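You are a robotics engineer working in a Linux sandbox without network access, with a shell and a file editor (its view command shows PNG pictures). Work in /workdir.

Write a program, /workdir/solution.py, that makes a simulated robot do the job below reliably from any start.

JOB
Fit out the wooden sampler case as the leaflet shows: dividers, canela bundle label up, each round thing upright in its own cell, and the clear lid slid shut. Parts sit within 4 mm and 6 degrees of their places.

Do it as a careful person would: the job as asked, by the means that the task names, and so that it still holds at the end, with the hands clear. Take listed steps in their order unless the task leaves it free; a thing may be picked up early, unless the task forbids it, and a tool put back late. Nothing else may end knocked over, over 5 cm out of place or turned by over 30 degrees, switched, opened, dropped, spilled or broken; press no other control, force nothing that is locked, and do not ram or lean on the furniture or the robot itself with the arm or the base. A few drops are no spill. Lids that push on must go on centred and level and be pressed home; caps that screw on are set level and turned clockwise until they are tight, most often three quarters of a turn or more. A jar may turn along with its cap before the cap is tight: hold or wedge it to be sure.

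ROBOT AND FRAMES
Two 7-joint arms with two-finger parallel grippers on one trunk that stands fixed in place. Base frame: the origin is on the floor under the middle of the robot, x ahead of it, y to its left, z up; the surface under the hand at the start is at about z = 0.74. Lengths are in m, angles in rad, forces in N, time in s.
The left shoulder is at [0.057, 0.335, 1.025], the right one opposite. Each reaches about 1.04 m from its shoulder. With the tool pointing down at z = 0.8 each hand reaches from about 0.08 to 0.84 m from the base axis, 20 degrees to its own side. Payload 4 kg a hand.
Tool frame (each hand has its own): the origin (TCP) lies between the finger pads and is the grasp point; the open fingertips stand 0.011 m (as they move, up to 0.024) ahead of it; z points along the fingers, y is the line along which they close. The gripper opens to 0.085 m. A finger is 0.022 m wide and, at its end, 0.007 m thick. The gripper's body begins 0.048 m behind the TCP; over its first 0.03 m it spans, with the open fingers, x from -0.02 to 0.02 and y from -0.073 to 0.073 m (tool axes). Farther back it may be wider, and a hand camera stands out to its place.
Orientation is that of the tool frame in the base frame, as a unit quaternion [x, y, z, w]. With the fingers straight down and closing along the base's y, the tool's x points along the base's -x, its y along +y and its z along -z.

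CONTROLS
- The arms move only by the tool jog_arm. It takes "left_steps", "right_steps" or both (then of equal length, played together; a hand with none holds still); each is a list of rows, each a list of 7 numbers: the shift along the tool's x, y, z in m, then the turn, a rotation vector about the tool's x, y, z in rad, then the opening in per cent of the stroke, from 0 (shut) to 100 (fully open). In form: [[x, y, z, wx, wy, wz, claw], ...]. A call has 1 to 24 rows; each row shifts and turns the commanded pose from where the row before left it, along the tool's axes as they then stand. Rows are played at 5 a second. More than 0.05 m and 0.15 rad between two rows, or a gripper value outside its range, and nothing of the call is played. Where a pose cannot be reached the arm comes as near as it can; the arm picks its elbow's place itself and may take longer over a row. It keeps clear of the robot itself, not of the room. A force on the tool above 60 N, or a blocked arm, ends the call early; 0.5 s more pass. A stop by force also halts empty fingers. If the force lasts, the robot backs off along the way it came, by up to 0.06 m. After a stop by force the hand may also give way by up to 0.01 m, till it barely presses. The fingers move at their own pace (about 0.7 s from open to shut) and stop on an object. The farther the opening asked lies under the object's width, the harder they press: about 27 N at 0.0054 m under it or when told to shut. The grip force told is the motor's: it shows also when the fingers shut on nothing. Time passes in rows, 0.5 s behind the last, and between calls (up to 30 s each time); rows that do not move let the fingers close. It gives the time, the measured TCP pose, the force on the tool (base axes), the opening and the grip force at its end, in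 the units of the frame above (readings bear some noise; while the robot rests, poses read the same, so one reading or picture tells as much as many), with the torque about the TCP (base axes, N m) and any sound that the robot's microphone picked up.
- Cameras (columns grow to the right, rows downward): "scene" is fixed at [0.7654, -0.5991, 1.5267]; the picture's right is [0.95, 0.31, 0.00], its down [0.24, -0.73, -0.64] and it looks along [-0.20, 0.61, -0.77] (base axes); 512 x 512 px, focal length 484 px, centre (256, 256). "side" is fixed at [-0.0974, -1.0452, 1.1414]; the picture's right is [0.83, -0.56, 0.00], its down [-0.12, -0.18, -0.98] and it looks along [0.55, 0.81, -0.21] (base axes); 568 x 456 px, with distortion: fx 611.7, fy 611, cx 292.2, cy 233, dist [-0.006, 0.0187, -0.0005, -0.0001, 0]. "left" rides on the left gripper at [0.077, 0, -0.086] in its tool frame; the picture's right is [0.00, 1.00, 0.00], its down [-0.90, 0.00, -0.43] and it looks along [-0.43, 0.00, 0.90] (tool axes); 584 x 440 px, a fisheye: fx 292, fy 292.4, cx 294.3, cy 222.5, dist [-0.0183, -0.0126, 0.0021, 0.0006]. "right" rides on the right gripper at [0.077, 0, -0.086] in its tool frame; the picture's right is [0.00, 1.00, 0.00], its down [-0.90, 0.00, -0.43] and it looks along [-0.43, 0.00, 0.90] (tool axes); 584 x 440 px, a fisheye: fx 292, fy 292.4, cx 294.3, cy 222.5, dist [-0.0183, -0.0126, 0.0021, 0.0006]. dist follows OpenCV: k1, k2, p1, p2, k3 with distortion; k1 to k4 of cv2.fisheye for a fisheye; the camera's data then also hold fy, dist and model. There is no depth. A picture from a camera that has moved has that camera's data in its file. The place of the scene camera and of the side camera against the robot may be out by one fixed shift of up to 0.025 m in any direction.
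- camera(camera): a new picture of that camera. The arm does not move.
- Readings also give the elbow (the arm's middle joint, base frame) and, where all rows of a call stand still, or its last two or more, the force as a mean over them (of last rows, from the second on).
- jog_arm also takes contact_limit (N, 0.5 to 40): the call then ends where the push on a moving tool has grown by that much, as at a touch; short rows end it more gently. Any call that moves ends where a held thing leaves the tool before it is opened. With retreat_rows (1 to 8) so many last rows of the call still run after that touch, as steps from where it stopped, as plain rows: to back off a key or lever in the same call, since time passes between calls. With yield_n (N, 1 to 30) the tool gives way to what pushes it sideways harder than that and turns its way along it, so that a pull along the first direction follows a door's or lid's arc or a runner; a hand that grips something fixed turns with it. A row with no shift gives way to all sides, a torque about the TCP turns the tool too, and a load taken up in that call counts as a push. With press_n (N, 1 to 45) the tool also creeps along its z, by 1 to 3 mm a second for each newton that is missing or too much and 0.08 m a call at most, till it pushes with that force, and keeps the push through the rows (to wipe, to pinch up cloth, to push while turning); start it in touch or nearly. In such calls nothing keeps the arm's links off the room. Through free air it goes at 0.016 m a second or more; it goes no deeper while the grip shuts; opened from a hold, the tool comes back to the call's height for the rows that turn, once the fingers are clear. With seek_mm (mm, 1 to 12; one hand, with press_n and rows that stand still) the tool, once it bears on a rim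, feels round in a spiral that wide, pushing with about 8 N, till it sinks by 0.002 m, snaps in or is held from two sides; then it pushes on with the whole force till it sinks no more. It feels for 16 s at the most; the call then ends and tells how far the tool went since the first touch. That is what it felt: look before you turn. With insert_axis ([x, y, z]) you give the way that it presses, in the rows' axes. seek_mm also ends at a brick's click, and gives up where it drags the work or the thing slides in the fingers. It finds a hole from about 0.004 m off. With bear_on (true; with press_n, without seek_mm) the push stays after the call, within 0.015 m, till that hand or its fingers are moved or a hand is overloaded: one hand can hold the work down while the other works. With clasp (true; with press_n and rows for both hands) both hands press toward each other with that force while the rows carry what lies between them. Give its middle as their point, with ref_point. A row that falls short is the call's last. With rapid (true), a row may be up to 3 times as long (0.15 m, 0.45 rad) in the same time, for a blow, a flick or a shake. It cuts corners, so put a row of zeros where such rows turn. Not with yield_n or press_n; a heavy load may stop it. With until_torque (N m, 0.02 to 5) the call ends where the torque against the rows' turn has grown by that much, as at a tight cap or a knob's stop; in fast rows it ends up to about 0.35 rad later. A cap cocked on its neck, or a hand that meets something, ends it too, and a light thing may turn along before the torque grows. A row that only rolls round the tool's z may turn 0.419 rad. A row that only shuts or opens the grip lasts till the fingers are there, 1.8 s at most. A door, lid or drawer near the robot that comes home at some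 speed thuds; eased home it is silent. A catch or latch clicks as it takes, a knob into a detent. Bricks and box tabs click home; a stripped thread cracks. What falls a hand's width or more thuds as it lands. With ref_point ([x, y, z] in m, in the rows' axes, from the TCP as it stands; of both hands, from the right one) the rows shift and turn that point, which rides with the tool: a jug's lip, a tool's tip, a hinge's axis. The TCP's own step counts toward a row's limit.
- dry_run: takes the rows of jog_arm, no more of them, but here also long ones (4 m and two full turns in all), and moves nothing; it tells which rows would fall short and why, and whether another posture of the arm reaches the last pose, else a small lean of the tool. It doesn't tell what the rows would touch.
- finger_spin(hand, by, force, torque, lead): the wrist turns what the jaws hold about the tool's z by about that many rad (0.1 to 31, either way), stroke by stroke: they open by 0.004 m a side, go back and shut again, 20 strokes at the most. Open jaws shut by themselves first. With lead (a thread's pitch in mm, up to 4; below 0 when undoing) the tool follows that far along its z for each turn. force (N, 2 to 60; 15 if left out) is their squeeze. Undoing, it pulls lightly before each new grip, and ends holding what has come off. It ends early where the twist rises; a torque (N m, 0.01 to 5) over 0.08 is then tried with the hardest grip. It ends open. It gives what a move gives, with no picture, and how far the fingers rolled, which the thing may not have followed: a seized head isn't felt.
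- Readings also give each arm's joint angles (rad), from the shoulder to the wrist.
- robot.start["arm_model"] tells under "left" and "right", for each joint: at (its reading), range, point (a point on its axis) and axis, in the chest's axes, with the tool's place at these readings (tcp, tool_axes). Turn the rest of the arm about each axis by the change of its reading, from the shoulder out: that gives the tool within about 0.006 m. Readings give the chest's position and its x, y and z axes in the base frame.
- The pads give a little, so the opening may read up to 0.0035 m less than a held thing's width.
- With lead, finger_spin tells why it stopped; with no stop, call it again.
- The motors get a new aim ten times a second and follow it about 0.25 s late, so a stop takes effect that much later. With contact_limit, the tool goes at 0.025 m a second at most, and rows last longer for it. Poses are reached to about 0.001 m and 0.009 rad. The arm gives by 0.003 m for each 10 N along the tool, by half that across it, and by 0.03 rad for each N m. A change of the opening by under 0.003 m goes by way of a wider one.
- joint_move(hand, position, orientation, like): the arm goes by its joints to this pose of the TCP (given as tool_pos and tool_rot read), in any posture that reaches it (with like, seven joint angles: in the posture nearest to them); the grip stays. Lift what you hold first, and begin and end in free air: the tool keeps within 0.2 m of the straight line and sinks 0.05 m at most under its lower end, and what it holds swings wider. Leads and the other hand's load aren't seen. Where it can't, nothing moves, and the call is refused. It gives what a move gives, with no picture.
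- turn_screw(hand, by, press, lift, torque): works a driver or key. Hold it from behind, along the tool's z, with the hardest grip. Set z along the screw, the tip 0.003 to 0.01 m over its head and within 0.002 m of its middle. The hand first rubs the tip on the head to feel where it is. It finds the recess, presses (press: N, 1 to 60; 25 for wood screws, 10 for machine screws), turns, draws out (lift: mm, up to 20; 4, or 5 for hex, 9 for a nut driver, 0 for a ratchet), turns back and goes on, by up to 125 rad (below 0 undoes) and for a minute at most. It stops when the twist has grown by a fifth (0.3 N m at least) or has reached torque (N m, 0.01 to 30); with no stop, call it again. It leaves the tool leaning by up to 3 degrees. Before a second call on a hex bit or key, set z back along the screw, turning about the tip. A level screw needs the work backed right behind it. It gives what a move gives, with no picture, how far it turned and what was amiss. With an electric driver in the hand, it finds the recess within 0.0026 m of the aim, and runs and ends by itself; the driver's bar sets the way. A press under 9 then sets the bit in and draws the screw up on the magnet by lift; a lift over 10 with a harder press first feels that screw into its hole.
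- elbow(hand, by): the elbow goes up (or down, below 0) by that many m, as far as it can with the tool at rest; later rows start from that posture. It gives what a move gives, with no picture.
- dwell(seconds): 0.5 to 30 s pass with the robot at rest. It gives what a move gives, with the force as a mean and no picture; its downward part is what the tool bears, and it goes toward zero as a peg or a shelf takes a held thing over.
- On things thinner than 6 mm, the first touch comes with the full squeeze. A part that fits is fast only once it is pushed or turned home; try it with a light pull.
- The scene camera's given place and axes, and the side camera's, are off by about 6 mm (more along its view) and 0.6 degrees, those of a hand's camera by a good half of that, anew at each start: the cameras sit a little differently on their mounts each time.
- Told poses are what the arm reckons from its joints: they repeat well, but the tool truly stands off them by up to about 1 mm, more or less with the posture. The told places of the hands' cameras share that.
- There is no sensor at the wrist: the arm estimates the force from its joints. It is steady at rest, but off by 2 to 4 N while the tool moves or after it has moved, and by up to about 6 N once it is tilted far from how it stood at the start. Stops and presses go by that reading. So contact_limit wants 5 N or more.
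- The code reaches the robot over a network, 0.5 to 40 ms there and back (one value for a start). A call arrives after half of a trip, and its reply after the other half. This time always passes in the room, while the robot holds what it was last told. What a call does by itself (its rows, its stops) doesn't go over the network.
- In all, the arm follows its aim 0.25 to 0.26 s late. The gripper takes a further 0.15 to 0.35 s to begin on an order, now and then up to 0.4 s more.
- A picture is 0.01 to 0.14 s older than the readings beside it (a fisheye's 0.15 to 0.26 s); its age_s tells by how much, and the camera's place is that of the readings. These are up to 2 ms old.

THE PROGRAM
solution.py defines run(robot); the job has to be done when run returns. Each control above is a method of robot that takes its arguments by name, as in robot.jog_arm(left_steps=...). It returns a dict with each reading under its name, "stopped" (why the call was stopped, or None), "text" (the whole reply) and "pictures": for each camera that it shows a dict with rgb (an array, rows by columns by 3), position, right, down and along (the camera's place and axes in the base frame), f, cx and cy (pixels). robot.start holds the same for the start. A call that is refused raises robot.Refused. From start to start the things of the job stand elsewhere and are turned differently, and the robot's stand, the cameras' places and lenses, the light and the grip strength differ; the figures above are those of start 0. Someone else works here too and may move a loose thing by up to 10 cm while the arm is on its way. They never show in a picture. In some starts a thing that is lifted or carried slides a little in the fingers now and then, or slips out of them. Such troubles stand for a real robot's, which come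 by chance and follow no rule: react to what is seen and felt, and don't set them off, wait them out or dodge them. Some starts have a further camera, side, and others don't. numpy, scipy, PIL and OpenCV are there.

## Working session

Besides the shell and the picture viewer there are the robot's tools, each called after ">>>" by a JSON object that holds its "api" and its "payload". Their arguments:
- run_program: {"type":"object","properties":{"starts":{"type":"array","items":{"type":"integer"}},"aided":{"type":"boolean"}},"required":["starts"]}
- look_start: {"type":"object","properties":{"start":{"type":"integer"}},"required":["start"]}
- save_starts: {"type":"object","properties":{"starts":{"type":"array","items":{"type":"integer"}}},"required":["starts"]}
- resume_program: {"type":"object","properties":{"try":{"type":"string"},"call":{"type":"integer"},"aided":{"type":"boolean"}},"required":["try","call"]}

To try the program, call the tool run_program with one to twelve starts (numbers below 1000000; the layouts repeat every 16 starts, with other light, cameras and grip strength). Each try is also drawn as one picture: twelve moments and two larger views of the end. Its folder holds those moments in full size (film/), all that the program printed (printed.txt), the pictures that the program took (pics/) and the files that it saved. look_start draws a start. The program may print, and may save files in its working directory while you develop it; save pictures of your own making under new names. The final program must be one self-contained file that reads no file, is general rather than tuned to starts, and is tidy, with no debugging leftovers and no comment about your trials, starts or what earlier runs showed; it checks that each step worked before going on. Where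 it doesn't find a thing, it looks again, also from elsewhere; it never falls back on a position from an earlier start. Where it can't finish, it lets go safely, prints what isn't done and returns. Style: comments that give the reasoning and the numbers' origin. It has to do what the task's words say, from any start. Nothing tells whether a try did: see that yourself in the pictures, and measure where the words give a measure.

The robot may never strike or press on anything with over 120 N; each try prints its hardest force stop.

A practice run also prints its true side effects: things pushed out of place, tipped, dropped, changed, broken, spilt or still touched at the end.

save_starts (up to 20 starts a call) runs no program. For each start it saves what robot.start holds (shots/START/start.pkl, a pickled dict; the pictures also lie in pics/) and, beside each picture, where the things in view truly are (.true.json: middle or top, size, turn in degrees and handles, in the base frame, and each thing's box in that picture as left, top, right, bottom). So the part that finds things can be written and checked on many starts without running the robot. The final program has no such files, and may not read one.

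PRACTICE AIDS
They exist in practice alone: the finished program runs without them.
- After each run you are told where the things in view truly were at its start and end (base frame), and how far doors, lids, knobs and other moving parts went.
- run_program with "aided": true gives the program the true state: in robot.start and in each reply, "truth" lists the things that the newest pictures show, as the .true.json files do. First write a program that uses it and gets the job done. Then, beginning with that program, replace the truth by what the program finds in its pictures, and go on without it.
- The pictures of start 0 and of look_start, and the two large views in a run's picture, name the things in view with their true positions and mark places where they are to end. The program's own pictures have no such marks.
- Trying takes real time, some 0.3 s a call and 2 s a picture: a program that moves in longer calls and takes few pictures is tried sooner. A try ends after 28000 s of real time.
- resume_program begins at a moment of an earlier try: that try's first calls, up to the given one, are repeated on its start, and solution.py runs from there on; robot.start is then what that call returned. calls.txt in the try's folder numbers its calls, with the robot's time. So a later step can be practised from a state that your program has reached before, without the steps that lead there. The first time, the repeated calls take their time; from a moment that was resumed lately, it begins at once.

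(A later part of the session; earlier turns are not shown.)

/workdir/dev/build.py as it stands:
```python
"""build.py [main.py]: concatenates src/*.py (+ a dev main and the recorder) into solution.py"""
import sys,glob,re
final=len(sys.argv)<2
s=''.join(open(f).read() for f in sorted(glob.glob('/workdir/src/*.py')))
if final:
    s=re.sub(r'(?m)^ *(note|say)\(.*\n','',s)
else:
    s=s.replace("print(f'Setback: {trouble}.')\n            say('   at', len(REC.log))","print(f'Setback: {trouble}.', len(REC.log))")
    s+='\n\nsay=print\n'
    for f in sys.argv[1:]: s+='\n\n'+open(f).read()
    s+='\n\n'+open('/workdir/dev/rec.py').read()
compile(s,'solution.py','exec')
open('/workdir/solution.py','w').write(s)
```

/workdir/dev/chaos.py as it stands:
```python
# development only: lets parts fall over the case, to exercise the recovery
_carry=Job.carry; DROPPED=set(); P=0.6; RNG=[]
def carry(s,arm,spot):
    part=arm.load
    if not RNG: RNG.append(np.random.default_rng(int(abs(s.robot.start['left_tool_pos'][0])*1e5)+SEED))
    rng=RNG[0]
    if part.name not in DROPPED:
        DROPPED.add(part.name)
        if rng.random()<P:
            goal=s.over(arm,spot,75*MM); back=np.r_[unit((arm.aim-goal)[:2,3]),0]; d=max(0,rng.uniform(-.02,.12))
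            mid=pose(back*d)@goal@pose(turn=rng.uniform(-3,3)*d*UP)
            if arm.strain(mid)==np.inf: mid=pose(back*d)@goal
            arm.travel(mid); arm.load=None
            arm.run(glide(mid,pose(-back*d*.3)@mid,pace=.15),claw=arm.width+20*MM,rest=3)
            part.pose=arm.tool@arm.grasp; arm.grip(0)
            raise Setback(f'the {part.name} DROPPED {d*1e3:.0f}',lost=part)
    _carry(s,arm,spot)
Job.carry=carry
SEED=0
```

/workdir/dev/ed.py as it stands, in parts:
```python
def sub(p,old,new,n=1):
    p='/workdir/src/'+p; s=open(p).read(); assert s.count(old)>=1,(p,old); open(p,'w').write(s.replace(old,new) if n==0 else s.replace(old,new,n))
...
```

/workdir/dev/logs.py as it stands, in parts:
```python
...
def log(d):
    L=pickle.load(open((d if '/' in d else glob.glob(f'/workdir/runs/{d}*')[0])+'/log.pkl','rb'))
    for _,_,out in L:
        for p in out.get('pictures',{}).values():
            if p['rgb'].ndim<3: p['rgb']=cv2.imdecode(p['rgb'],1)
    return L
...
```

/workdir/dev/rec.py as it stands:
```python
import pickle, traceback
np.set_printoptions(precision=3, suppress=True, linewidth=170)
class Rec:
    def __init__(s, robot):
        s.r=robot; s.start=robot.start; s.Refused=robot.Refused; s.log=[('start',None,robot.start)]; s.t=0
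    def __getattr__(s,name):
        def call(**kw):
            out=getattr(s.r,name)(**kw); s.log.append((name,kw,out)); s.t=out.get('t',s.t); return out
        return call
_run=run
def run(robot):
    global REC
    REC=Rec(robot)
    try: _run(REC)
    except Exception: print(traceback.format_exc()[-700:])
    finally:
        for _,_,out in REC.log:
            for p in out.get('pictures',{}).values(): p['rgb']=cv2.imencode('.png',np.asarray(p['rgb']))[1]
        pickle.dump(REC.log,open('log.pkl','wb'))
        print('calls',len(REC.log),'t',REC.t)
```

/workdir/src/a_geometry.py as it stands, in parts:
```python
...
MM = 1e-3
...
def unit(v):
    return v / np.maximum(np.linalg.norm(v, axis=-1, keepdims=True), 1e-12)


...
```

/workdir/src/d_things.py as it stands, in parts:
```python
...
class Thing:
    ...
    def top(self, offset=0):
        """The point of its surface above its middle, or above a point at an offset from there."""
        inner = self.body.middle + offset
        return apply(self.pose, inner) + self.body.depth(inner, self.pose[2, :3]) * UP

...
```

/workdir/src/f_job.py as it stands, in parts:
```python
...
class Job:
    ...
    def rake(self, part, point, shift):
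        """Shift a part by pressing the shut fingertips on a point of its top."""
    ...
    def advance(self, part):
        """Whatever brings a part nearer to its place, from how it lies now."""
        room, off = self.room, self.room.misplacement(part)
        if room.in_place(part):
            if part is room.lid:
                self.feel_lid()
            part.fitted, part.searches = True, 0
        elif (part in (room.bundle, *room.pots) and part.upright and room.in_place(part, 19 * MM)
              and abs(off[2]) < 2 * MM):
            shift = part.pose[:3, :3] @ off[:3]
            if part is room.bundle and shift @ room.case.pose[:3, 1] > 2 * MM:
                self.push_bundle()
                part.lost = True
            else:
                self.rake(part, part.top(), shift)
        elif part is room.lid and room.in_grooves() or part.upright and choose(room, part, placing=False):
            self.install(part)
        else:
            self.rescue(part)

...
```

```bash
cd /workdir/dev; for s in 220 223; do tail -42 ../runs/033_start$s/notes.txt | cut -c1-125; echo; done
```

```text
276 watch    case         0.997 d[ -0.0   0.0   0.0   0.0   0.0   0.0] err[  0.4  -0.0   0.0] yaw   -1 tilt 0/0
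276 watch    rosa tin     1.000 d[ -0.2  -0.2   0.0   0.0   0.0   0.0] err[ -0.0  -0.3   0.5] yaw  -10 tilt 0/0
276 watch    case         0.997 d[ -0.0  -0.0   0.0   0.0   0.0  -0.0] err[  0.4  -0.0   0.0] yaw   -1 tilt 0/0
276 watch    champa tub   1.000 d[  0.9   3.6   0.0   0.0   0.0   0.0] err[  0.5   0.3   0.5] yaw   24 tilt 0/0
278 watch    case         0.996 d[  0.1  -0.1   0.0   0.0   0.0   0.1] err[  0.5  -0.1   0.0] yaw   -0 tilt 0/0
278 watch    champa tub   1.000 d[  0.9   3.7   0.0   0.0   0.0   0.0] err[  0.5   0.6   0.5] yaw   24 tilt 0/0
278 SETBACK the champa tub is not in its place
286 watch    case         0.998 d[  0.2   0.0   0.0   0.0   0.0  -0.1] err[  0.7  -0.1   0.0] yaw   -1 tilt 0/0
286 still    champa tub   1.000 d[ -0.3   1.8   0.0   0.0   0.0   0.0] err[ -0.0   0.1   0.5] yaw   24 tilt 0/0
    == champa tub   off [ 2.2 -0.9 -0.5] tilt 0 t 502
288 watch    case         0.995 d[ -0.4   0.2   0.0   0.0   0.0   0.1] err[  0.3   0.1   0.0] yaw   -0 tilt 0/0
288 watch    canela bundl 0.923 d[ -0.1  -0.0   0.0   0.0   0.0  -0.0] err[  1.1  -0.3   0.0] yaw   -0 tilt 0/0
288 watch    case         0.995 d[  0.0   0.0   0.0   0.0   0.0   0.0] err[  0.3   0.1   0.0] yaw   -0 tilt 0/0
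288 watch    copal tin    1.000 d[  0.1   0.0   0.0   0.0   0.0   0.0] err[  0.2  -0.2   0.5] yaw  -45 tilt 0/0
288 watch    case         0.995 d[ -0.0  -0.0   0.0   0.0   0.0  -0.0] err[  0.3   0.1   0.0] yaw   -0 tilt 0/0
288 watch    mirra tin    1.000 d[ -0.0   0.1   0.0   0.0   0.0   0.0] err[ -0.5  -0.2   0.5] yaw   19 tilt 0/0
288 watch    case         0.995 d[  0.0   0.0   0.0   0.0   0.0   0.0] err[  0.3   0.1   0.0] yaw   -0 tilt 0/0
288 watch    rosa tin     1.000 d[ -0.0   0.1   0.0   0.0   0.0   0.0] err[ -0.2  -0.4   0.5] yaw  -10 tilt 0/0
288 watch    case         0.995 d[  0.0  -0.0   0.0   0.0   0.0   0.0] err[  0.3   0.1   0.0] yaw   -0 tilt 0/0
288 watch    champa tub   1.000 d[  0.0   0.1   0.0   0.0   0.0   0.0] err[  0.1  -0.1   0.5] yaw   24 tilt 0/0
288 watch    case         0.995 d[ -0.0   0.0   0.0   0.0   0.0   0.0] err[  0.3   0.1   0.0] yaw   -0 tilt 0/0
288 watch    clay burner  1.000 d[  0.1   2.9   0.0   0.0   0.0   0.0] err[ -0.1  -0.4   0.0] yaw  -32 tilt 0/0
288 watch    case         0.995 d[ -0.0  -0.0   0.0   0.0   0.0   0.0] err[  0.3   0.1   0.0] yaw   -0 tilt 0/0
288 watch    pino tub     1.000 d[  0.3   1.4   0.0   0.0   0.0   0.0] err[ -0.2  -0.3   0.5] yaw   13 tilt 0/0
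291 watch    lid          0.999 d[ -0.6   0.7   0.0   0.0   0.0  -0.1] err[ -0.5   1.0   0.2] yaw   -0 tilt 0/0
298 watch    case         0.786 d[  0.1   0.1   0.0   0.0   0.0  -0.1] err[  0.4   0.2   0.0] yaw   -1 tilt 0/0
298 load1.00 lid          0.995 d[  0.0   0.0   0.1   0.0   0.0  -0.0] err[ -0.1   0.6   0.7] yaw    0 tilt 0/0
301 load1.00 lid          1.000 d[  0.0   0.0   0.1   0.0   0.0   0.0] err[  0.2   1.2  -0.0] yaw   -1 tilt 4/4
307 load1.00 lid          0.999 d[  0.2  -0.0   0.3  -0.0   0.0   0.0] err[ -0.9   1.1   0.5] yaw    1 tilt 0/0
311 pushed   lid          0.000 d[  0.0   0.0   0.0   0.0   0.0   0.0]
311 load1.00 lid          1.000 d[  0.0   0.0   0.1   0.0   0.0  -0.0] err[ -0.3   0.3  -0.0] yaw   -1 tilt 0/0
311 watch    case         0.695 d[  0.4  -0.6   0.0   0.0   0.0   0.1] err[  0.8  -0.3   0.0] yaw   -0 tilt 0/0
313 pushed   lid          0.000 d[  0.0   0.0   0.0   0.0   0.0   0.0]
313 load1.00 lid          1.000 d[ -0.0  -0.0   0.1   0.0   0.0  -0.0] err[ -0.4   1.2  -0.2] yaw   -1 tilt 0/0
313 watch    case         0.761 d[ -0.2   0.6   0.0   0.0   0.0  -0.1] err[ -0.3   0.3   0.0] yaw   -0 tilt 0/0
317 pushed   lid          0.000 d[  0.0   0.0   0.0   0.0   0.0   0.0]
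317 load1.00 lid          1.000 d[  0.1   0.0   0.2  -0.0   0.0  -0.0] err[ -0.0   0.5   0.5] yaw   -1 tilt 0/0
317 watch    case         0.771 d[  0.3  -0.4   0.0   0.0   0.0   0.2] err[ -0.0  -0.1   0.0] yaw   -0 tilt 0/0
322 watch    case         0.907 d[ -0.1   0.5   0.0   0.0   0.0  -0.0] err[ -0.2   0.4   0.0] yaw   -0 tilt 0/0
322 watch    lid          0.977 d[ -0.0   0.6   0.0   0.0   0.0   0.1] err[ -0.0   1.0   0.2] yaw   -0 tilt 0/0
325 felt     lid          0.000 d[  0.0   0.0   0.0   0.0   0.0   0.0]
    == lid          off [-0.3  0.  -0.2] tilt 0 t 565

282 watch    case         1.000 d[ -0.0  -0.0   0.0   0.0   0.0   0.0] err[ -0.1  -0.1   0.0] yaw    1 tilt 0/0
282 watch    rosa tin     1.000 d[ -0.2  -0.2   0.0   0.0   0.0   0.0] err[  0.5  -0.4   0.5] yaw   -9 tilt 0/0
282 watch    case         1.000 d[  0.0   0.0   0.0   0.0   0.0  -0.0] err[ -0.1  -0.1   0.0] yaw    1 tilt 0/0
282 watch    champa tub   1.000 d[  1.0   3.2   0.0   0.0   0.0   0.0] err[ -0.1   0.4   0.5] yaw  -14 tilt 0/0
284 watch    case         0.999 d[ -0.1   0.3   0.0   0.0   0.0  -0.0] err[ -0.2   0.2   0.0] yaw    1 tilt 0/0
284 watch    champa tub   1.000 d[  1.1   3.1   0.0   0.0   0.0   0.0] err[ -0.2  -0.0   0.5] yaw  -14 tilt 0/0
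284 SETBACK the champa tub is not in its place
290 watch    case         0.999 d[  0.1   0.4   0.0   0.0   0.0   0.0] err[ -0.0   0.7   0.0] yaw    1 tilt 0/0
290 still    champa tub   1.000 d[  0.1   2.0   0.0   0.0   0.0   0.0] err[  0.2  -0.2   0.5] yaw  -14 tilt 0/0
    == champa tub   off [ 1.7 -0.7 -0.5] tilt 0 t 512
292 watch    case         0.998 d[  0.0  -0.5   0.0   0.0   0.0   0.1] err[ -0.0   0.2   0.0] yaw    1 tilt 0/0
292 watch    canela bundl 0.897 d[ -0.0   0.0   0.0   0.0   0.0  -0.0] err[ -0.2   0.9   0.0] yaw    0 tilt 0/0
292 watch    case         0.998 d[ -0.0  -0.0   0.0   0.0   0.0   0.0] err[ -0.0   0.2   0.0] yaw    1 tilt 0/0
292 watch    copal tin    1.000 d[  0.0  -0.0   0.0   0.0   0.0   0.0] err[  0.3   0.7   0.5] yaw   -9 tilt 0/0
292 watch    case         0.998 d[  0.0   0.0   0.0   0.0   0.0  -0.0] err[ -0.0   0.2   0.0] yaw    1 tilt 0/0
292 watch    mirra tin    1.000 d[  0.0  -0.0   0.0   0.0   0.0   0.0] err[ -0.2   0.5   0.5] yaw  -19 tilt 0/0
292 watch    case         0.998 d[ -0.0  -0.0   0.0   0.0   0.0   0.0] err[ -0.0   0.2   0.0] yaw    1 tilt 0/0
292 watch    rosa tin     1.000 d[  0.0   0.0   0.0   0.0   0.0   0.0] err[  0.2  -0.6   0.5] yaw   -9 tilt 0/0
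292 watch    case         0.998 d[ -0.0   0.0   0.0   0.0   0.0  -0.0] err[ -0.0   0.2   0.0] yaw    1 tilt 0/0
292 watch    champa tub   1.000 d[ -0.2   0.0   0.0   0.0   0.0   0.0] err[  0.4   0.3   0.5] yaw  -14 tilt 0/0
292 watch    case         0.998 d[  0.0  -0.0   0.0   0.0   0.0  -0.0] err[ -0.0   0.2   0.0] yaw    1 tilt 0/0
292 watch    clay burner  1.000 d[  1.0   2.0   0.0   0.0   0.0   0.0] err[  0.2  -0.1   0.0] yaw   23 tilt 0/0
292 watch    case         0.998 d[ -0.0  -0.0   0.0   0.0   0.0   0.0] err[ -0.0   0.2   0.0] yaw    1 tilt 0/0
292 watch    pino tub     1.000 d[  0.4   0.9   0.0   0.0   0.0   0.0] err[ -0.7   0.3   0.5] yaw  -44 tilt 0/0
295 watch    lid          0.985 d[  0.3   0.5   0.0   0.0   0.0  -0.1] err[ -0.3   0.2   0.2] yaw   -0 tilt 0/0
303 watch    case         0.789 d[  0.0  -0.2   0.0   0.0   0.0  -0.5] err[  0.0  -0.1   0.0] yaw    0 tilt 0/0
303 load1.00 lid          0.997 d[  0.1  -0.0   0.1  -0.0   0.0  -0.0] err[  0.1   0.8   0.4] yaw   -0 tilt 0/0
306 load0.98 lid          0.984 d[  0.1   0.0   0.1   0.0   0.0   0.0] err[ -0.5   0.6   0.6] yaw   -0 tilt 4/4
313 load0.97 lid          0.969 d[  0.1   0.0   0.1  -0.0   0.0  -0.0] err[ -0.8   0.5   0.9] yaw    1 tilt 0/0
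316 pushed   lid          0.000 d[  0.0   0.0   0.0   0.0   0.0   0.0]
316 load0.99 lid          0.993 d[  0.1   0.0   0.2  -0.0   0.0  -0.0] err[  0.3   0.5  -0.0] yaw    0 tilt 0/0
316 watch    case         0.736 d[ -0.0   0.0   0.0   0.0   0.0  -0.2] err[  1.0  -0.3   0.0] yaw    0 tilt 0/0
319 pushed   lid          0.000 d[  0.0   0.0   0.0   0.0   0.0   0.0]
319 load0.99 lid          0.985 d[  0.1   0.0   0.2   0.0  -0.0  -0.0] err[ -0.3   0.5   0.0] yaw    0 tilt 0/0
319 watch    case         0.818 d[ -0.1   0.1   0.0   0.0   0.0   0.1] err[  0.8  -0.2   0.0] yaw    0 tilt 0/0
323 pushed   lid          0.000 d[  0.0   0.0   0.0   0.0   0.0   0.0]
323 load0.98 lid          0.985 d[  0.1   0.0   0.4  -0.0   0.0  -0.0] err[ -0.2   0.8   0.5] yaw    0 tilt 1/0
323 watch    case         0.764 d[ -0.5   0.0   0.0   0.0   0.0  -0.1] err[  0.3  -0.2   0.0] yaw    0 tilt 0/0
328 watch    case         0.879 d[  0.1  -0.4   0.0   0.0   0.0   0.0] err[  0.4  -0.7   0.0] yaw    0 tilt 0/0
328 watch    lid          0.966 d[ -0.0   0.7   0.0   0.0   0.0  -0.1] err[  0.6   0.2   0.2] yaw   -0 tilt 0/0
331 felt     lid          0.000 d[  0.0   0.0   0.0   0.0   0.0   0.0]
    == lid          off [-0.1 -0.1 -0.2] tilt 0 t 577
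```

```bash
cd /workdir/dev; cat > /tmp/e.py <<'E'
import sys; sys.path.insert(0,'/workdir/dev')
from ed import *
sub('f_job.py','''            else:
                self.rake(part, part.top(), shift)
''','''            else:
                # The arm and the fingertips give by about 2 mm before the part follows.
                self.rake(part, part.top(), shift + 1.5 * MM * unit(shift))
''')
E
python3 /tmp/e.py; python3 build.py notes.py
```

```text
(no output)
```

>>> {"api": "run_program", "payload": {"starts": [220,223,236,239], "aided": true}}

```text
start 220: the program ran to its end; ended at 648 s after 371 calls; force stops 0; side effects: none; picture: runs/034_start220/film.png
truly, at the start (base frame, m): wooden sampler case middle [0.613, -0.014, 0.768], turned 93.0 degrees; plain long divider middle [0.643, 0.303, 0.76], turned -89.0 degrees; slotted long divider middle [0.607, 0.302, 0.76], turned -89.0 degrees; short divider middle [0.571, 0.302, 0.76], turned -89.0 degrees; short divider middle [0.535, 0.302, 0.76], turned -89.0 degrees; copal resin tin middle [0.435, 0.315, 0.756], turned -47.0 degrees; mirra resin tin middle [0.523, 0.405, 0.756], turned 116.0 degrees; rosa resin tin middle [0.423, -0.008, 0.756], turned -33.0 degrees; champa cone tub middle [0.606, 0.158, 0.758], turned -71.0 degrees; clay cone burner middle [0.499, 0.188, 0.755], turned 15.0 degrees; pino cone tub middle [0.357, 0.107, 0.758], turned -45.0 degrees; canela bar bundle middle [0.653, -0.304, 0.757], turned -17.0 degrees; clear sliding lid middle [0.481, -0.32, 0.749], turned -70.0 degrees; divider holder middle [0.589, 0.302, 0.748], turned -89.0 degrees; leaflet middle [0.834, 0.013, 0.873], turned -90.0 degrees
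truly, at the end (base frame, m): wooden sampler case middle [0.554, 0.034, 0.768], turned 33.0 degrees; plain long divider middle [0.533, 0.065, 0.758], turned -147.0 degrees; slotted long divider middle [0.564, 0.017, 0.758], turned -147.0 degrees; short divider middle [0.538, 0.0, 0.758], turned -57.0 degrees; short divider middle [0.591, 0.035, 0.758], turned -56.0 degrees; copal resin tin middle [0.496, 0.008, 0.762], turned -22.0 degrees; mirra resin tin middle [0.549, 0.042, 0.762], turned 28.0 degrees; rosa resin tin middle [0.602, 0.076, 0.762], turned 25.0 degrees; champa cone tub middle [0.527, -0.04, 0.764], turned -166.0 degrees; clay cone burner middle [0.58, -0.005, 0.761], turned -5.0 degrees; pino cone tub middle [0.632, 0.03, 0.764], turned -81.0 degrees; canela bar bundle middle [0.522, 0.082, 0.763], turned -57.0 degrees; clear sliding lid middle [0.556, 0.031, 0.795], turned 33.0 degrees; rosa bar bundle middle [0.463, -0.737, 0.753], turned -90.0 degrees; divider holder middle [0.589, 0.302, 0.748], turned -89.0 degrees; pino bar bundle middle [0.463, -0.803, 0.753], turned -90.0 degrees
case [[0.99, 0.8], [0.99, 0.73]]
lid inf site [ 0.55  0.04 33.19]
The case is fitted out and shut.
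calls 372 t 648.5

start 223: the program ran to its end; ended at 653 s after 368 calls; force stops 0; side effects: none; picture: runs/034_start223/film.png
truly, at the start (base frame, m): wooden sampler case middle [0.658, 0.079, 0.768], turned 74.0 degrees; plain long divider middle [0.711, 0.305, 0.76], turned -105.0 degrees; slotted long divider middle [0.677, 0.315, 0.76], turned -105.0 degrees; short divider middle [0.642, 0.324, 0.76], turned -105.0 degrees; short divider middle [0.607, 0.334, 0.76], turned -105.0 degrees; copal resin tin middle [0.448, -0.039, 0.756], turned -128.0 degrees; mirra resin tin middle [0.535, 0.411, 0.756], turned -56.0 degrees; rosa resin tin middle [0.501, 0.332, 0.756], turned -174.0 degrees; champa cone tub middle [0.514, 0.234, 0.758], turned -2.0 degrees; clay cone burner middle [0.46, 0.483, 0.755], turned -99.0 degrees; pino cone tub middle [0.508, 0.072, 0.758], turned 100.0 degrees; canela bar bundle middle [0.708, -0.155, 0.757], turned 178.0 degrees; clear sliding lid middle [0.524, -0.27, 0.749], turned -37.0 degrees; divider holder middle [0.659, 0.32, 0.748], turned -105.0 degrees
truly, at the end (base frame, m): wooden sampler case middle [0.539, 0.073, 0.768], turned 44.0 degrees; plain long divider middle [0.513, 0.1, 0.758], turned 44.0 degrees; slotted long divider middle [0.552, 0.059, 0.758], turned 44.0 degrees; short divider middle [0.53, 0.037, 0.758], turned 134.0 degrees; short divider middle [0.575, 0.081, 0.758], turned 135.0 degrees; copal resin tin middle [0.488, 0.035, 0.762], turned -147.0 degrees; mirra resin tin middle [0.532, 0.079, 0.762], turned -116.0 degrees; rosa resin tin middle [0.579, 0.124, 0.762], turned -164.0 degrees; champa cone tub middle [0.527, -0.004, 0.764], turned -113.0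 degrees; clay cone burner middle [0.571, 0.039, 0.761], turned -130.0 degrees; pino cone tub middle [0.617, 0.082, 0.764], turned 61.0 degrees; canela bar bundle middle [0.499, 0.115, 0.763], turned 135.0 degrees; clear sliding lid middle [0.542, 0.07, 0.795], turned 44.0 degrees; rosa bar bundle middle [0.513, -0.687, 0.753], turned -90.0 degrees; pino bar bundle middle [0.513, -0.753, 0.753], turned -90.0 degrees; divider holder middle [0.658, 0.32, 0.748], turned -105.0 degrees
case [[0.99, 0.71], [1.0, 0.77]]
lid inf site [ 0.54  0.07 44.11]
The case is fitted out and shut.
calls 369 t 652.9

start 236: the program ran to its end; ended at 637 s after 355 calls; force stops 0; side effects: none; picture: runs/034_start236/film.png
truly, at the start (base frame, m): wooden sampler case middle [0.613, -0.014, 0.768], turned 93.0 degrees; plain long divider middle [0.643, 0.303, 0.76], turned -89.0 degrees; slotted long divider middle [0.607, 0.302, 0.76], turned -89.0 degrees; short divider middle [0.571, 0.302, 0.76], turned -89.0 degrees; short divider middle [0.535, 0.302, 0.76], turned -89.0 degrees; copal resin tin middle [0.435, 0.315, 0.756], turned -47.0 degrees; mirra resin tin middle [0.523, 0.405, 0.756], turned 116.0 degrees; rosa resin tin middle [0.423, -0.008, 0.756], turned -33.0 degrees; champa cone tub middle [0.606, 0.158, 0.758], turned -71.0 degrees; clay cone burner middle [0.499, 0.188, 0.755], turned 15.0 degrees; pino cone tub middle [0.357, 0.107, 0.758], turned -45.0 degrees; canela bar bundle middle [0.653, -0.304, 0.757], turned -17.0 degrees; clear sliding lid middle [0.481, -0.32, 0.749], turned -70.0 degrees; divider holder middle [0.589, 0.302, 0.748], turned -89.0 degrees; leaflet middle [0.834, 0.013, 0.873], turned -90.0 degrees
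truly, at the end (base frame, m): wooden sampler case middle [0.578, -0.018, 0.768], turned 3.0 degrees; plain long divider middle [0.575, 0.019, 0.758], turned -177.0 degrees; slotted long divider middle [0.578, -0.038, 0.758], turned -177.0 degrees; short divider middle [0.547, -0.04, 0.758], turned -87.0 degrees; short divider middle [0.61, -0.036, 0.758], turned -86.0 degrees; copal resin tin middle [0.514, -0.013, 0.762], turned -80.0 degrees; mirra resin tin middle [0.577, -0.011, 0.762], turned 37.0 degrees; rosa resin tin middle [0.642, -0.004, 0.762], turned -40.0 degrees; champa cone tub middle [0.517, -0.07, 0.764], turned 156.0 degrees; clay cone burner middle [0.581, -0.066, 0.761], turned -27.0 degrees; pino cone tub middle [0.643, -0.062, 0.764], turned -111.0 degrees; canela bar bundle middle [0.574, 0.04, 0.763], turned -87.0 degrees; clear sliding lid middle [0.578, -0.022, 0.795], turned 3.0 degrees; rosa bar bundle middle [0.463, -0.737, 0.753], turned -90.0 degrees; divider holder middle [0.589, 0.302, 0.748], turned -90.0 degrees; pino bar bundle middle [0.463, -0.803, 0.753], turned -90.0 degrees
case [[0.95, 0.75], [0.98, 0.83]]
lid inf site [ 0.56  0.04 33.01]
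Setback: the champa tub has slipped out. 162
Setback: the left arm stopped: stopped in row 1 (left hand): the held thing left the tool; the commanded pose is now the measured one. 163
  172 located  champa tub    err[ -0.1   0.1   0.5] yaw  -33 tilt 0/0
lid inf site [ 0.58 -0.01  3.01]
The case is fitted out and shut.
calls 356 t 637.3

start 239: the program ran to its end; ended at 586 s after 337 calls; force stops 0; side effects: none; picture: runs/034_start239/film.png
truly, at the start (base frame, m): wooden sampler case middle [0.658, 0.079, 0.768], turned 74.0 degrees; plain long divider middle [0.711, 0.305, 0.76], turned -105.0 degrees; slotted long divider middle [0.677, 0.315, 0.76], turned -105.0 degrees; short divider middle [0.642, 0.324, 0.76], turned -105.0 degrees; short divider middle [0.607, 0.334, 0.76], turned -105.0 degrees; copal resin tin middle [0.448, -0.039, 0.756], turned -128.0 degrees; mirra resin tin middle [0.535, 0.411, 0.756], turned -56.0 degrees; rosa resin tin middle [0.501, 0.332, 0.756], turned -174.0 degrees; champa cone tub middle [0.514, 0.234, 0.758], turned -2.0 degrees; clay cone burner middle [0.46, 0.483, 0.755], turned -99.0 degrees; pino cone tub middle [0.508, 0.072, 0.758], turned 100.0 degrees; canela bar bundle middle [0.708, -0.155, 0.757], turned 178.0 degrees; clear sliding lid middle [0.524, -0.27, 0.749], turned -37.0 degrees; divider holder middle [0.659, 0.32, 0.748], turned -105.0 degrees
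truly, at the end (base frame, m): wooden sampler case middle [0.615, -0.025, 0.768], turned 15.0 degrees; plain long divider middle [0.605, 0.011, 0.758], turned 15.0 degrees; slotted long divider middle [0.62, -0.045, 0.758], turned 15.0 degrees; short divider middle [0.589, -0.053, 0.758], turned 105.0 degrees; short divider middle [0.65, -0.037, 0.758], turned 105.0 degrees; copal resin tin middle [0.552, -0.034, 0.762], turned -109.0 degrees; mirra resin tin middle [0.612, -0.018, 0.762], turned -101.0 degrees; rosa resin tin middle [0.674, -0.001, 0.762], turned 166.0 degrees; champa cone tub middle [0.566, -0.087, 0.764], turned -102.0 degrees; clay cone burner middle [0.627, -0.071, 0.761], turned -159.0 degrees; pino cone tub middle [0.687, -0.055, 0.764], turned 136.0 degrees; canela bar bundle middle [0.6, 0.031, 0.763], turned 105.0 degrees; clear sliding lid middle [0.616, -0.029, 0.795], turned 15.0 degrees; rosa bar bundle middle [0.513, -0.687, 0.753], turned -90.0 degrees; pino bar bundle middle [0.513, -0.753, 0.753], turned -90.0 degrees; divider holder middle [0.659, 0.32, 0.748], turned -105.0 degrees
case [[0.98, 0.7], [0.99, 0.73]]
lid inf site [ 0.62 -0.02 14.46]
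Setback: the copal tin is not where it was. 180
The case is fitted out and shut.
calls 338 t 585.9
```

```bash
cd /workdir/dev; for s in 220 223 236 239; do echo == $s; grep -h "==\|SETBACK\|dragged" ../runs/034_start$s/notes.txt | cut -c1-130; done
```

```text
== 220
    == canela bundl off [-0.1 -0.9  0. ] tilt 0 t 104
    == plain long d off [ 0.1 -0.1  0. ] tilt 0 t 156
    == slotted long off [-1.1  0.4  0. ] tilt 0 t 189
    == left short d off [-0.6 -0.2  0. ] tilt 0 t 220
    == right short  off [-0.6  0.2  0. ] tilt 0 t 249
195 dragged  case         9.000 d[ 52.8  57.7   0.0   0.0   0.0   0.2] err[  0.5   0.3   0.0] yaw    0 tilt 0/0
208 dragged  case         9.400 d[ -0.1   0.2   0.0   0.0   0.0 -59.8] err[  0.3  -0.8   0.0] yaw   -1 tilt 0/0
    == copal tin    off [ 0.1  1.3 -0.5] tilt 0 t 417
    == mirra tin    off [-0.3  0.1 -0.5] tilt 0 t 448
    == rosa tin     off [-1.5 -0.2 -0.5] tilt 0 t 483
    == champa tub   off [ 0.8  1.2 -0.5] tilt 0 t 518
    == clay burner  off [0.9 1.1 0. ] tilt 0 t 547
    == pino tub     off [-0.6  2.  -0.5] tilt 0 t 576
    == lid          off [ 0.   0.4 -0.2] tilt 0 t 644
== 223
    == canela bundl off [-0.4 -0.   0. ] tilt 0 t 113
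    == plain long d off [0.1 0.2 0. ] tilt 0 t 158
    == slotted long off [-0.5  0.5  0. ] tilt 0 t 193
    == left short d off [-1.  -0.6  0. ] tilt 0 t 224
    == right short  off [ 0.1 -0.1  0. ] tilt 0 t 258
191 dragged  case         8.800 d[-33.1 115.4   0.0   0.0   0.0   0.0] err[ -0.7   1.5   0.0] yaw    0 tilt 0/0
203 dragged  case         8.800 d[  0.2   0.4   0.0   0.0   0.0 -30.5] err[ -0.6   0.2   0.0] yaw   -1 tilt 0/0
    == copal tin    off [ 0.2 -0.4 -0.5] tilt 0 t 411
    == mirra tin    off [-0.1 -0.  -0.5] tilt 0 t 446
    == rosa tin     off [ 1.7 -0.6 -0.5] tilt 0 t 484
    == champa tub   off [ 1.   1.7 -0.5] tilt 0 t 518
    == clay burner  off [-0.1  1.1  0. ] tilt 0 t 548
    == pino tub     off [-0.9  0.8 -0.5] tilt 0 t 582
    == lid          off [ 0.1 -0.2 -0.2] tilt 0 t 648
== 236
    == canela bundl off [-0.2  0.1  0. ] tilt 0 t 98
    == plain long d off [-0.1 -0.1  0. ] tilt 0 t 146
    == slotted long off [1.  0.3 0. ] tilt 0 t 176
    == left short d off [-0.5  0.7  0. ] tilt 0 t 207
    == right short  off [-0.6 -0.7  0. ] tilt 0 t 239
161 SETBACK the champa tub has slipped out
162 SETBACK the left arm stopped: stopped in row 1 (left hand): the held thing left the tool; the commanded pose is now the measur
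184 dragged  case         8.700 d[  1.9  39.5   0.0   0.0   0.0   0.1] err[ -0.2   1.5   0.0] yaw    0 tilt 0/0
198 dragged  case         8.700 d[  0.2   0.9   0.0   0.0   0.0 -89.5] err[ -0.4   1.8   0.0] yaw    0 tilt 0/0
    == copal tin    off [ 0.6 -1.  -0.5] tilt 0 t 401
    == mirra tin    off [ 0.4 -1.5 -0.5] tilt 0 t 433
    == rosa tin     off [ 1.4  2.1 -0.5] tilt 0 t 470
    == champa tub   off [-0.4  0.9 -0.5] tilt 0 t 504
    == clay burner  off [0.3 0.4 0. ] tilt 0 t 533
    == pino tub     off [-1.  -0.2 -0.5] tilt 0 t 563
    == lid          off [-0.2  0.  -0.2] tilt 0 t 633
== 239
    == canela bundl off [ 0.5 -0.7  0. ] tilt 0 t 120
    == plain long d off [0.8 0.4 0. ] tilt 0 t 170
    == slotted long off [ 0.5 -0.2  0. ] tilt 0 t 207
    == left short d off [-0.2 -0.2  0. ] tilt 0 t 240
    == right short  off [-1.  -0.5  0. ] tilt 0 t 270
159 dragged  case         8.800 d[-107.2  11.7   0.0   0.0   0.0   0.1] err[ -0.0  -1.1   0.0] yaw    0 tilt 0/0
174 dragged  case         8.800 d[ -0.0  -0.6   0.0   0.0   0.0 -59.8] err[  2.4   1.1   0.0] yaw   -1 tilt 0/0
179 SETBACK the copal tin is not where it was
    == copal tin    off [ 0.3 -0.5 -0.5] tilt 0 t 361
    == mirra tin    off [ 0.1 -0.3 -0.5] tilt 0 t 394
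    == rosa tin     off [ 1.1  0.5 -0.5] tilt 0 t 421
    == champa tub   off [ 1.3  1.8 -0.5] tilt 0 t 449
    == clay burner  off [0.9 0.7 0. ] tilt 0 t 484
    == pino tub     off [-1.2  1.3 -0.5] tilt 0 t 512
    == lid          off [-0.  -0.1 -0.2] tilt 0 t 582
```

View /workdir/runs/034_start236/film.png

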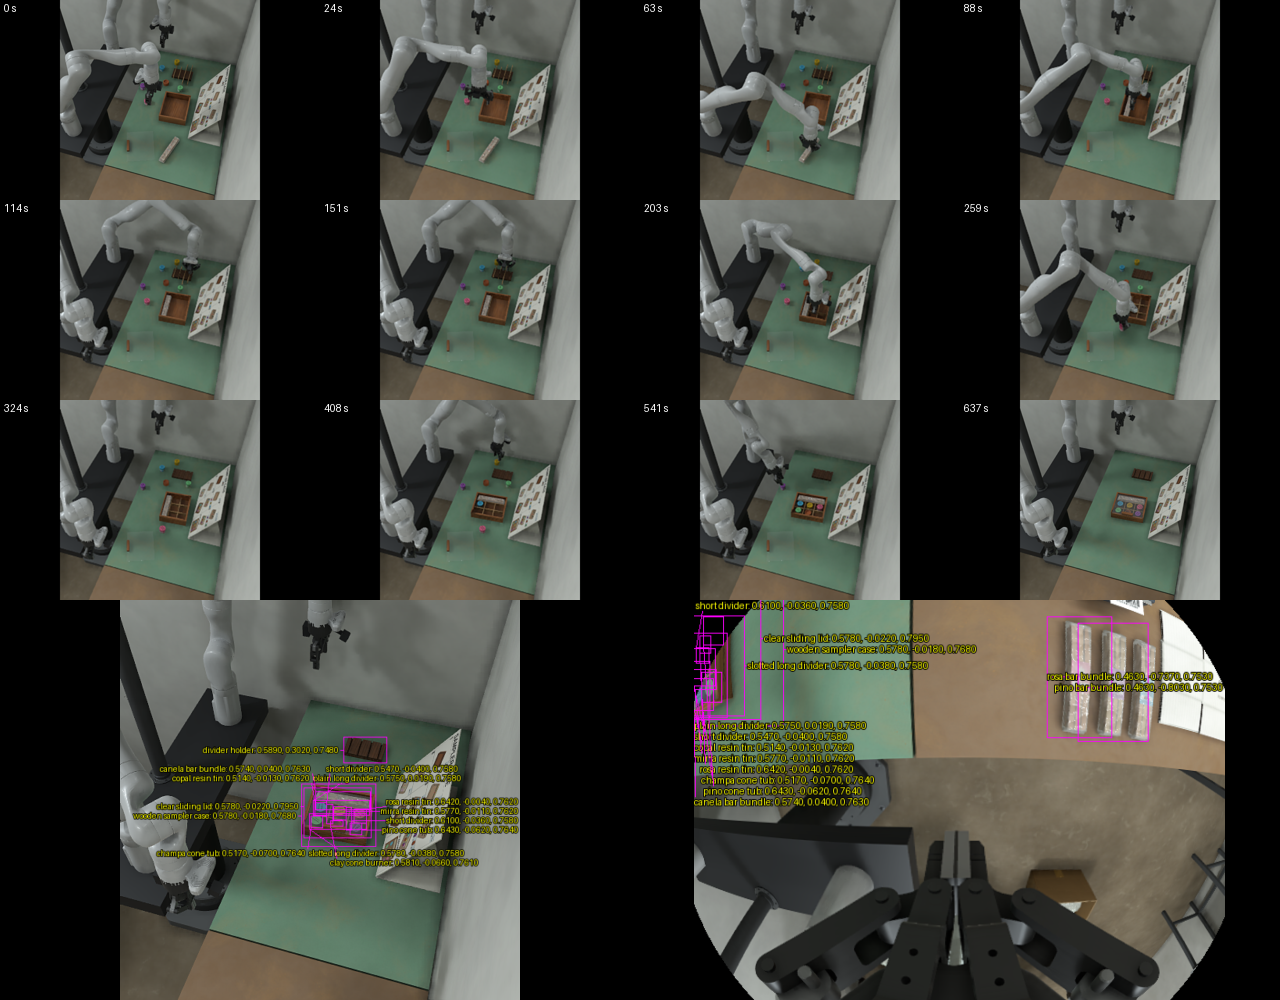

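```bash
cd /workdir/dev; python3 - <<'E'
from logs import *
L=log('034_start239'); last=None
for i,(n,kw,r) in enumerate(L[:190]):
    for t in r.get('truth') or []:
        if t['name']=='copal resin tin':
            if last is None or np.linalg.norm(np.array(t['centre'])-last)>.001 or i>165: print(i,t['centre'],t['tilt'])
            last=np.array(t['centre'])
E
python3 build.py notes.py chaos.py; sed -i 's/^SEED=0/SEED=7/' /workdir/solution.py; grep -n "^SEED" /workdir/solution.py
```

```text
0 [0.448, -0.039, 0.756] 0
166 [0.448, -0.039, 0.756] 0
167 [0.448, -0.039, 0.756] 0
168 [0.448, -0.039, 0.756] 0
169 [0.448, -0.039, 0.756] 0
170 [0.448, -0.039, 0.756] 0
171 [0.448, -0.039, 0.756] 0
172 [0.448, -0.039, 0.756] 0
173 [0.448, -0.039, 0.756] 0
174 [0.448, -0.039, 0.756] 0
175 [0.448, -0.039, 0.756] 0
176 [0.448, -0.039, 0.756] 0
177 [0.448, -0.039, 0.756] 0
178 [0.447, -0.096, 0.756] 0
179 [0.447, -0.096, 0.756] 0
180 [0.447, -0.096, 0.756] 0
181 [0.447, -0.096, 0.756] 0
182 [0.447, -0.096, 0.756] 0
183 [0.447, -0.096, 0.756] 0
184 [0.447, -0.096, 0.756] 0
185 [0.447, -0.096, 0.756] 0
186 [0.447, -0.096, 0.756] 0
187 [0.447, -0.096, 0.756] 0
188 [0.447, -0.096, 0.756] 0
189 [0.448, -0.096, 0.757] 0
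2512:SEED=7
```

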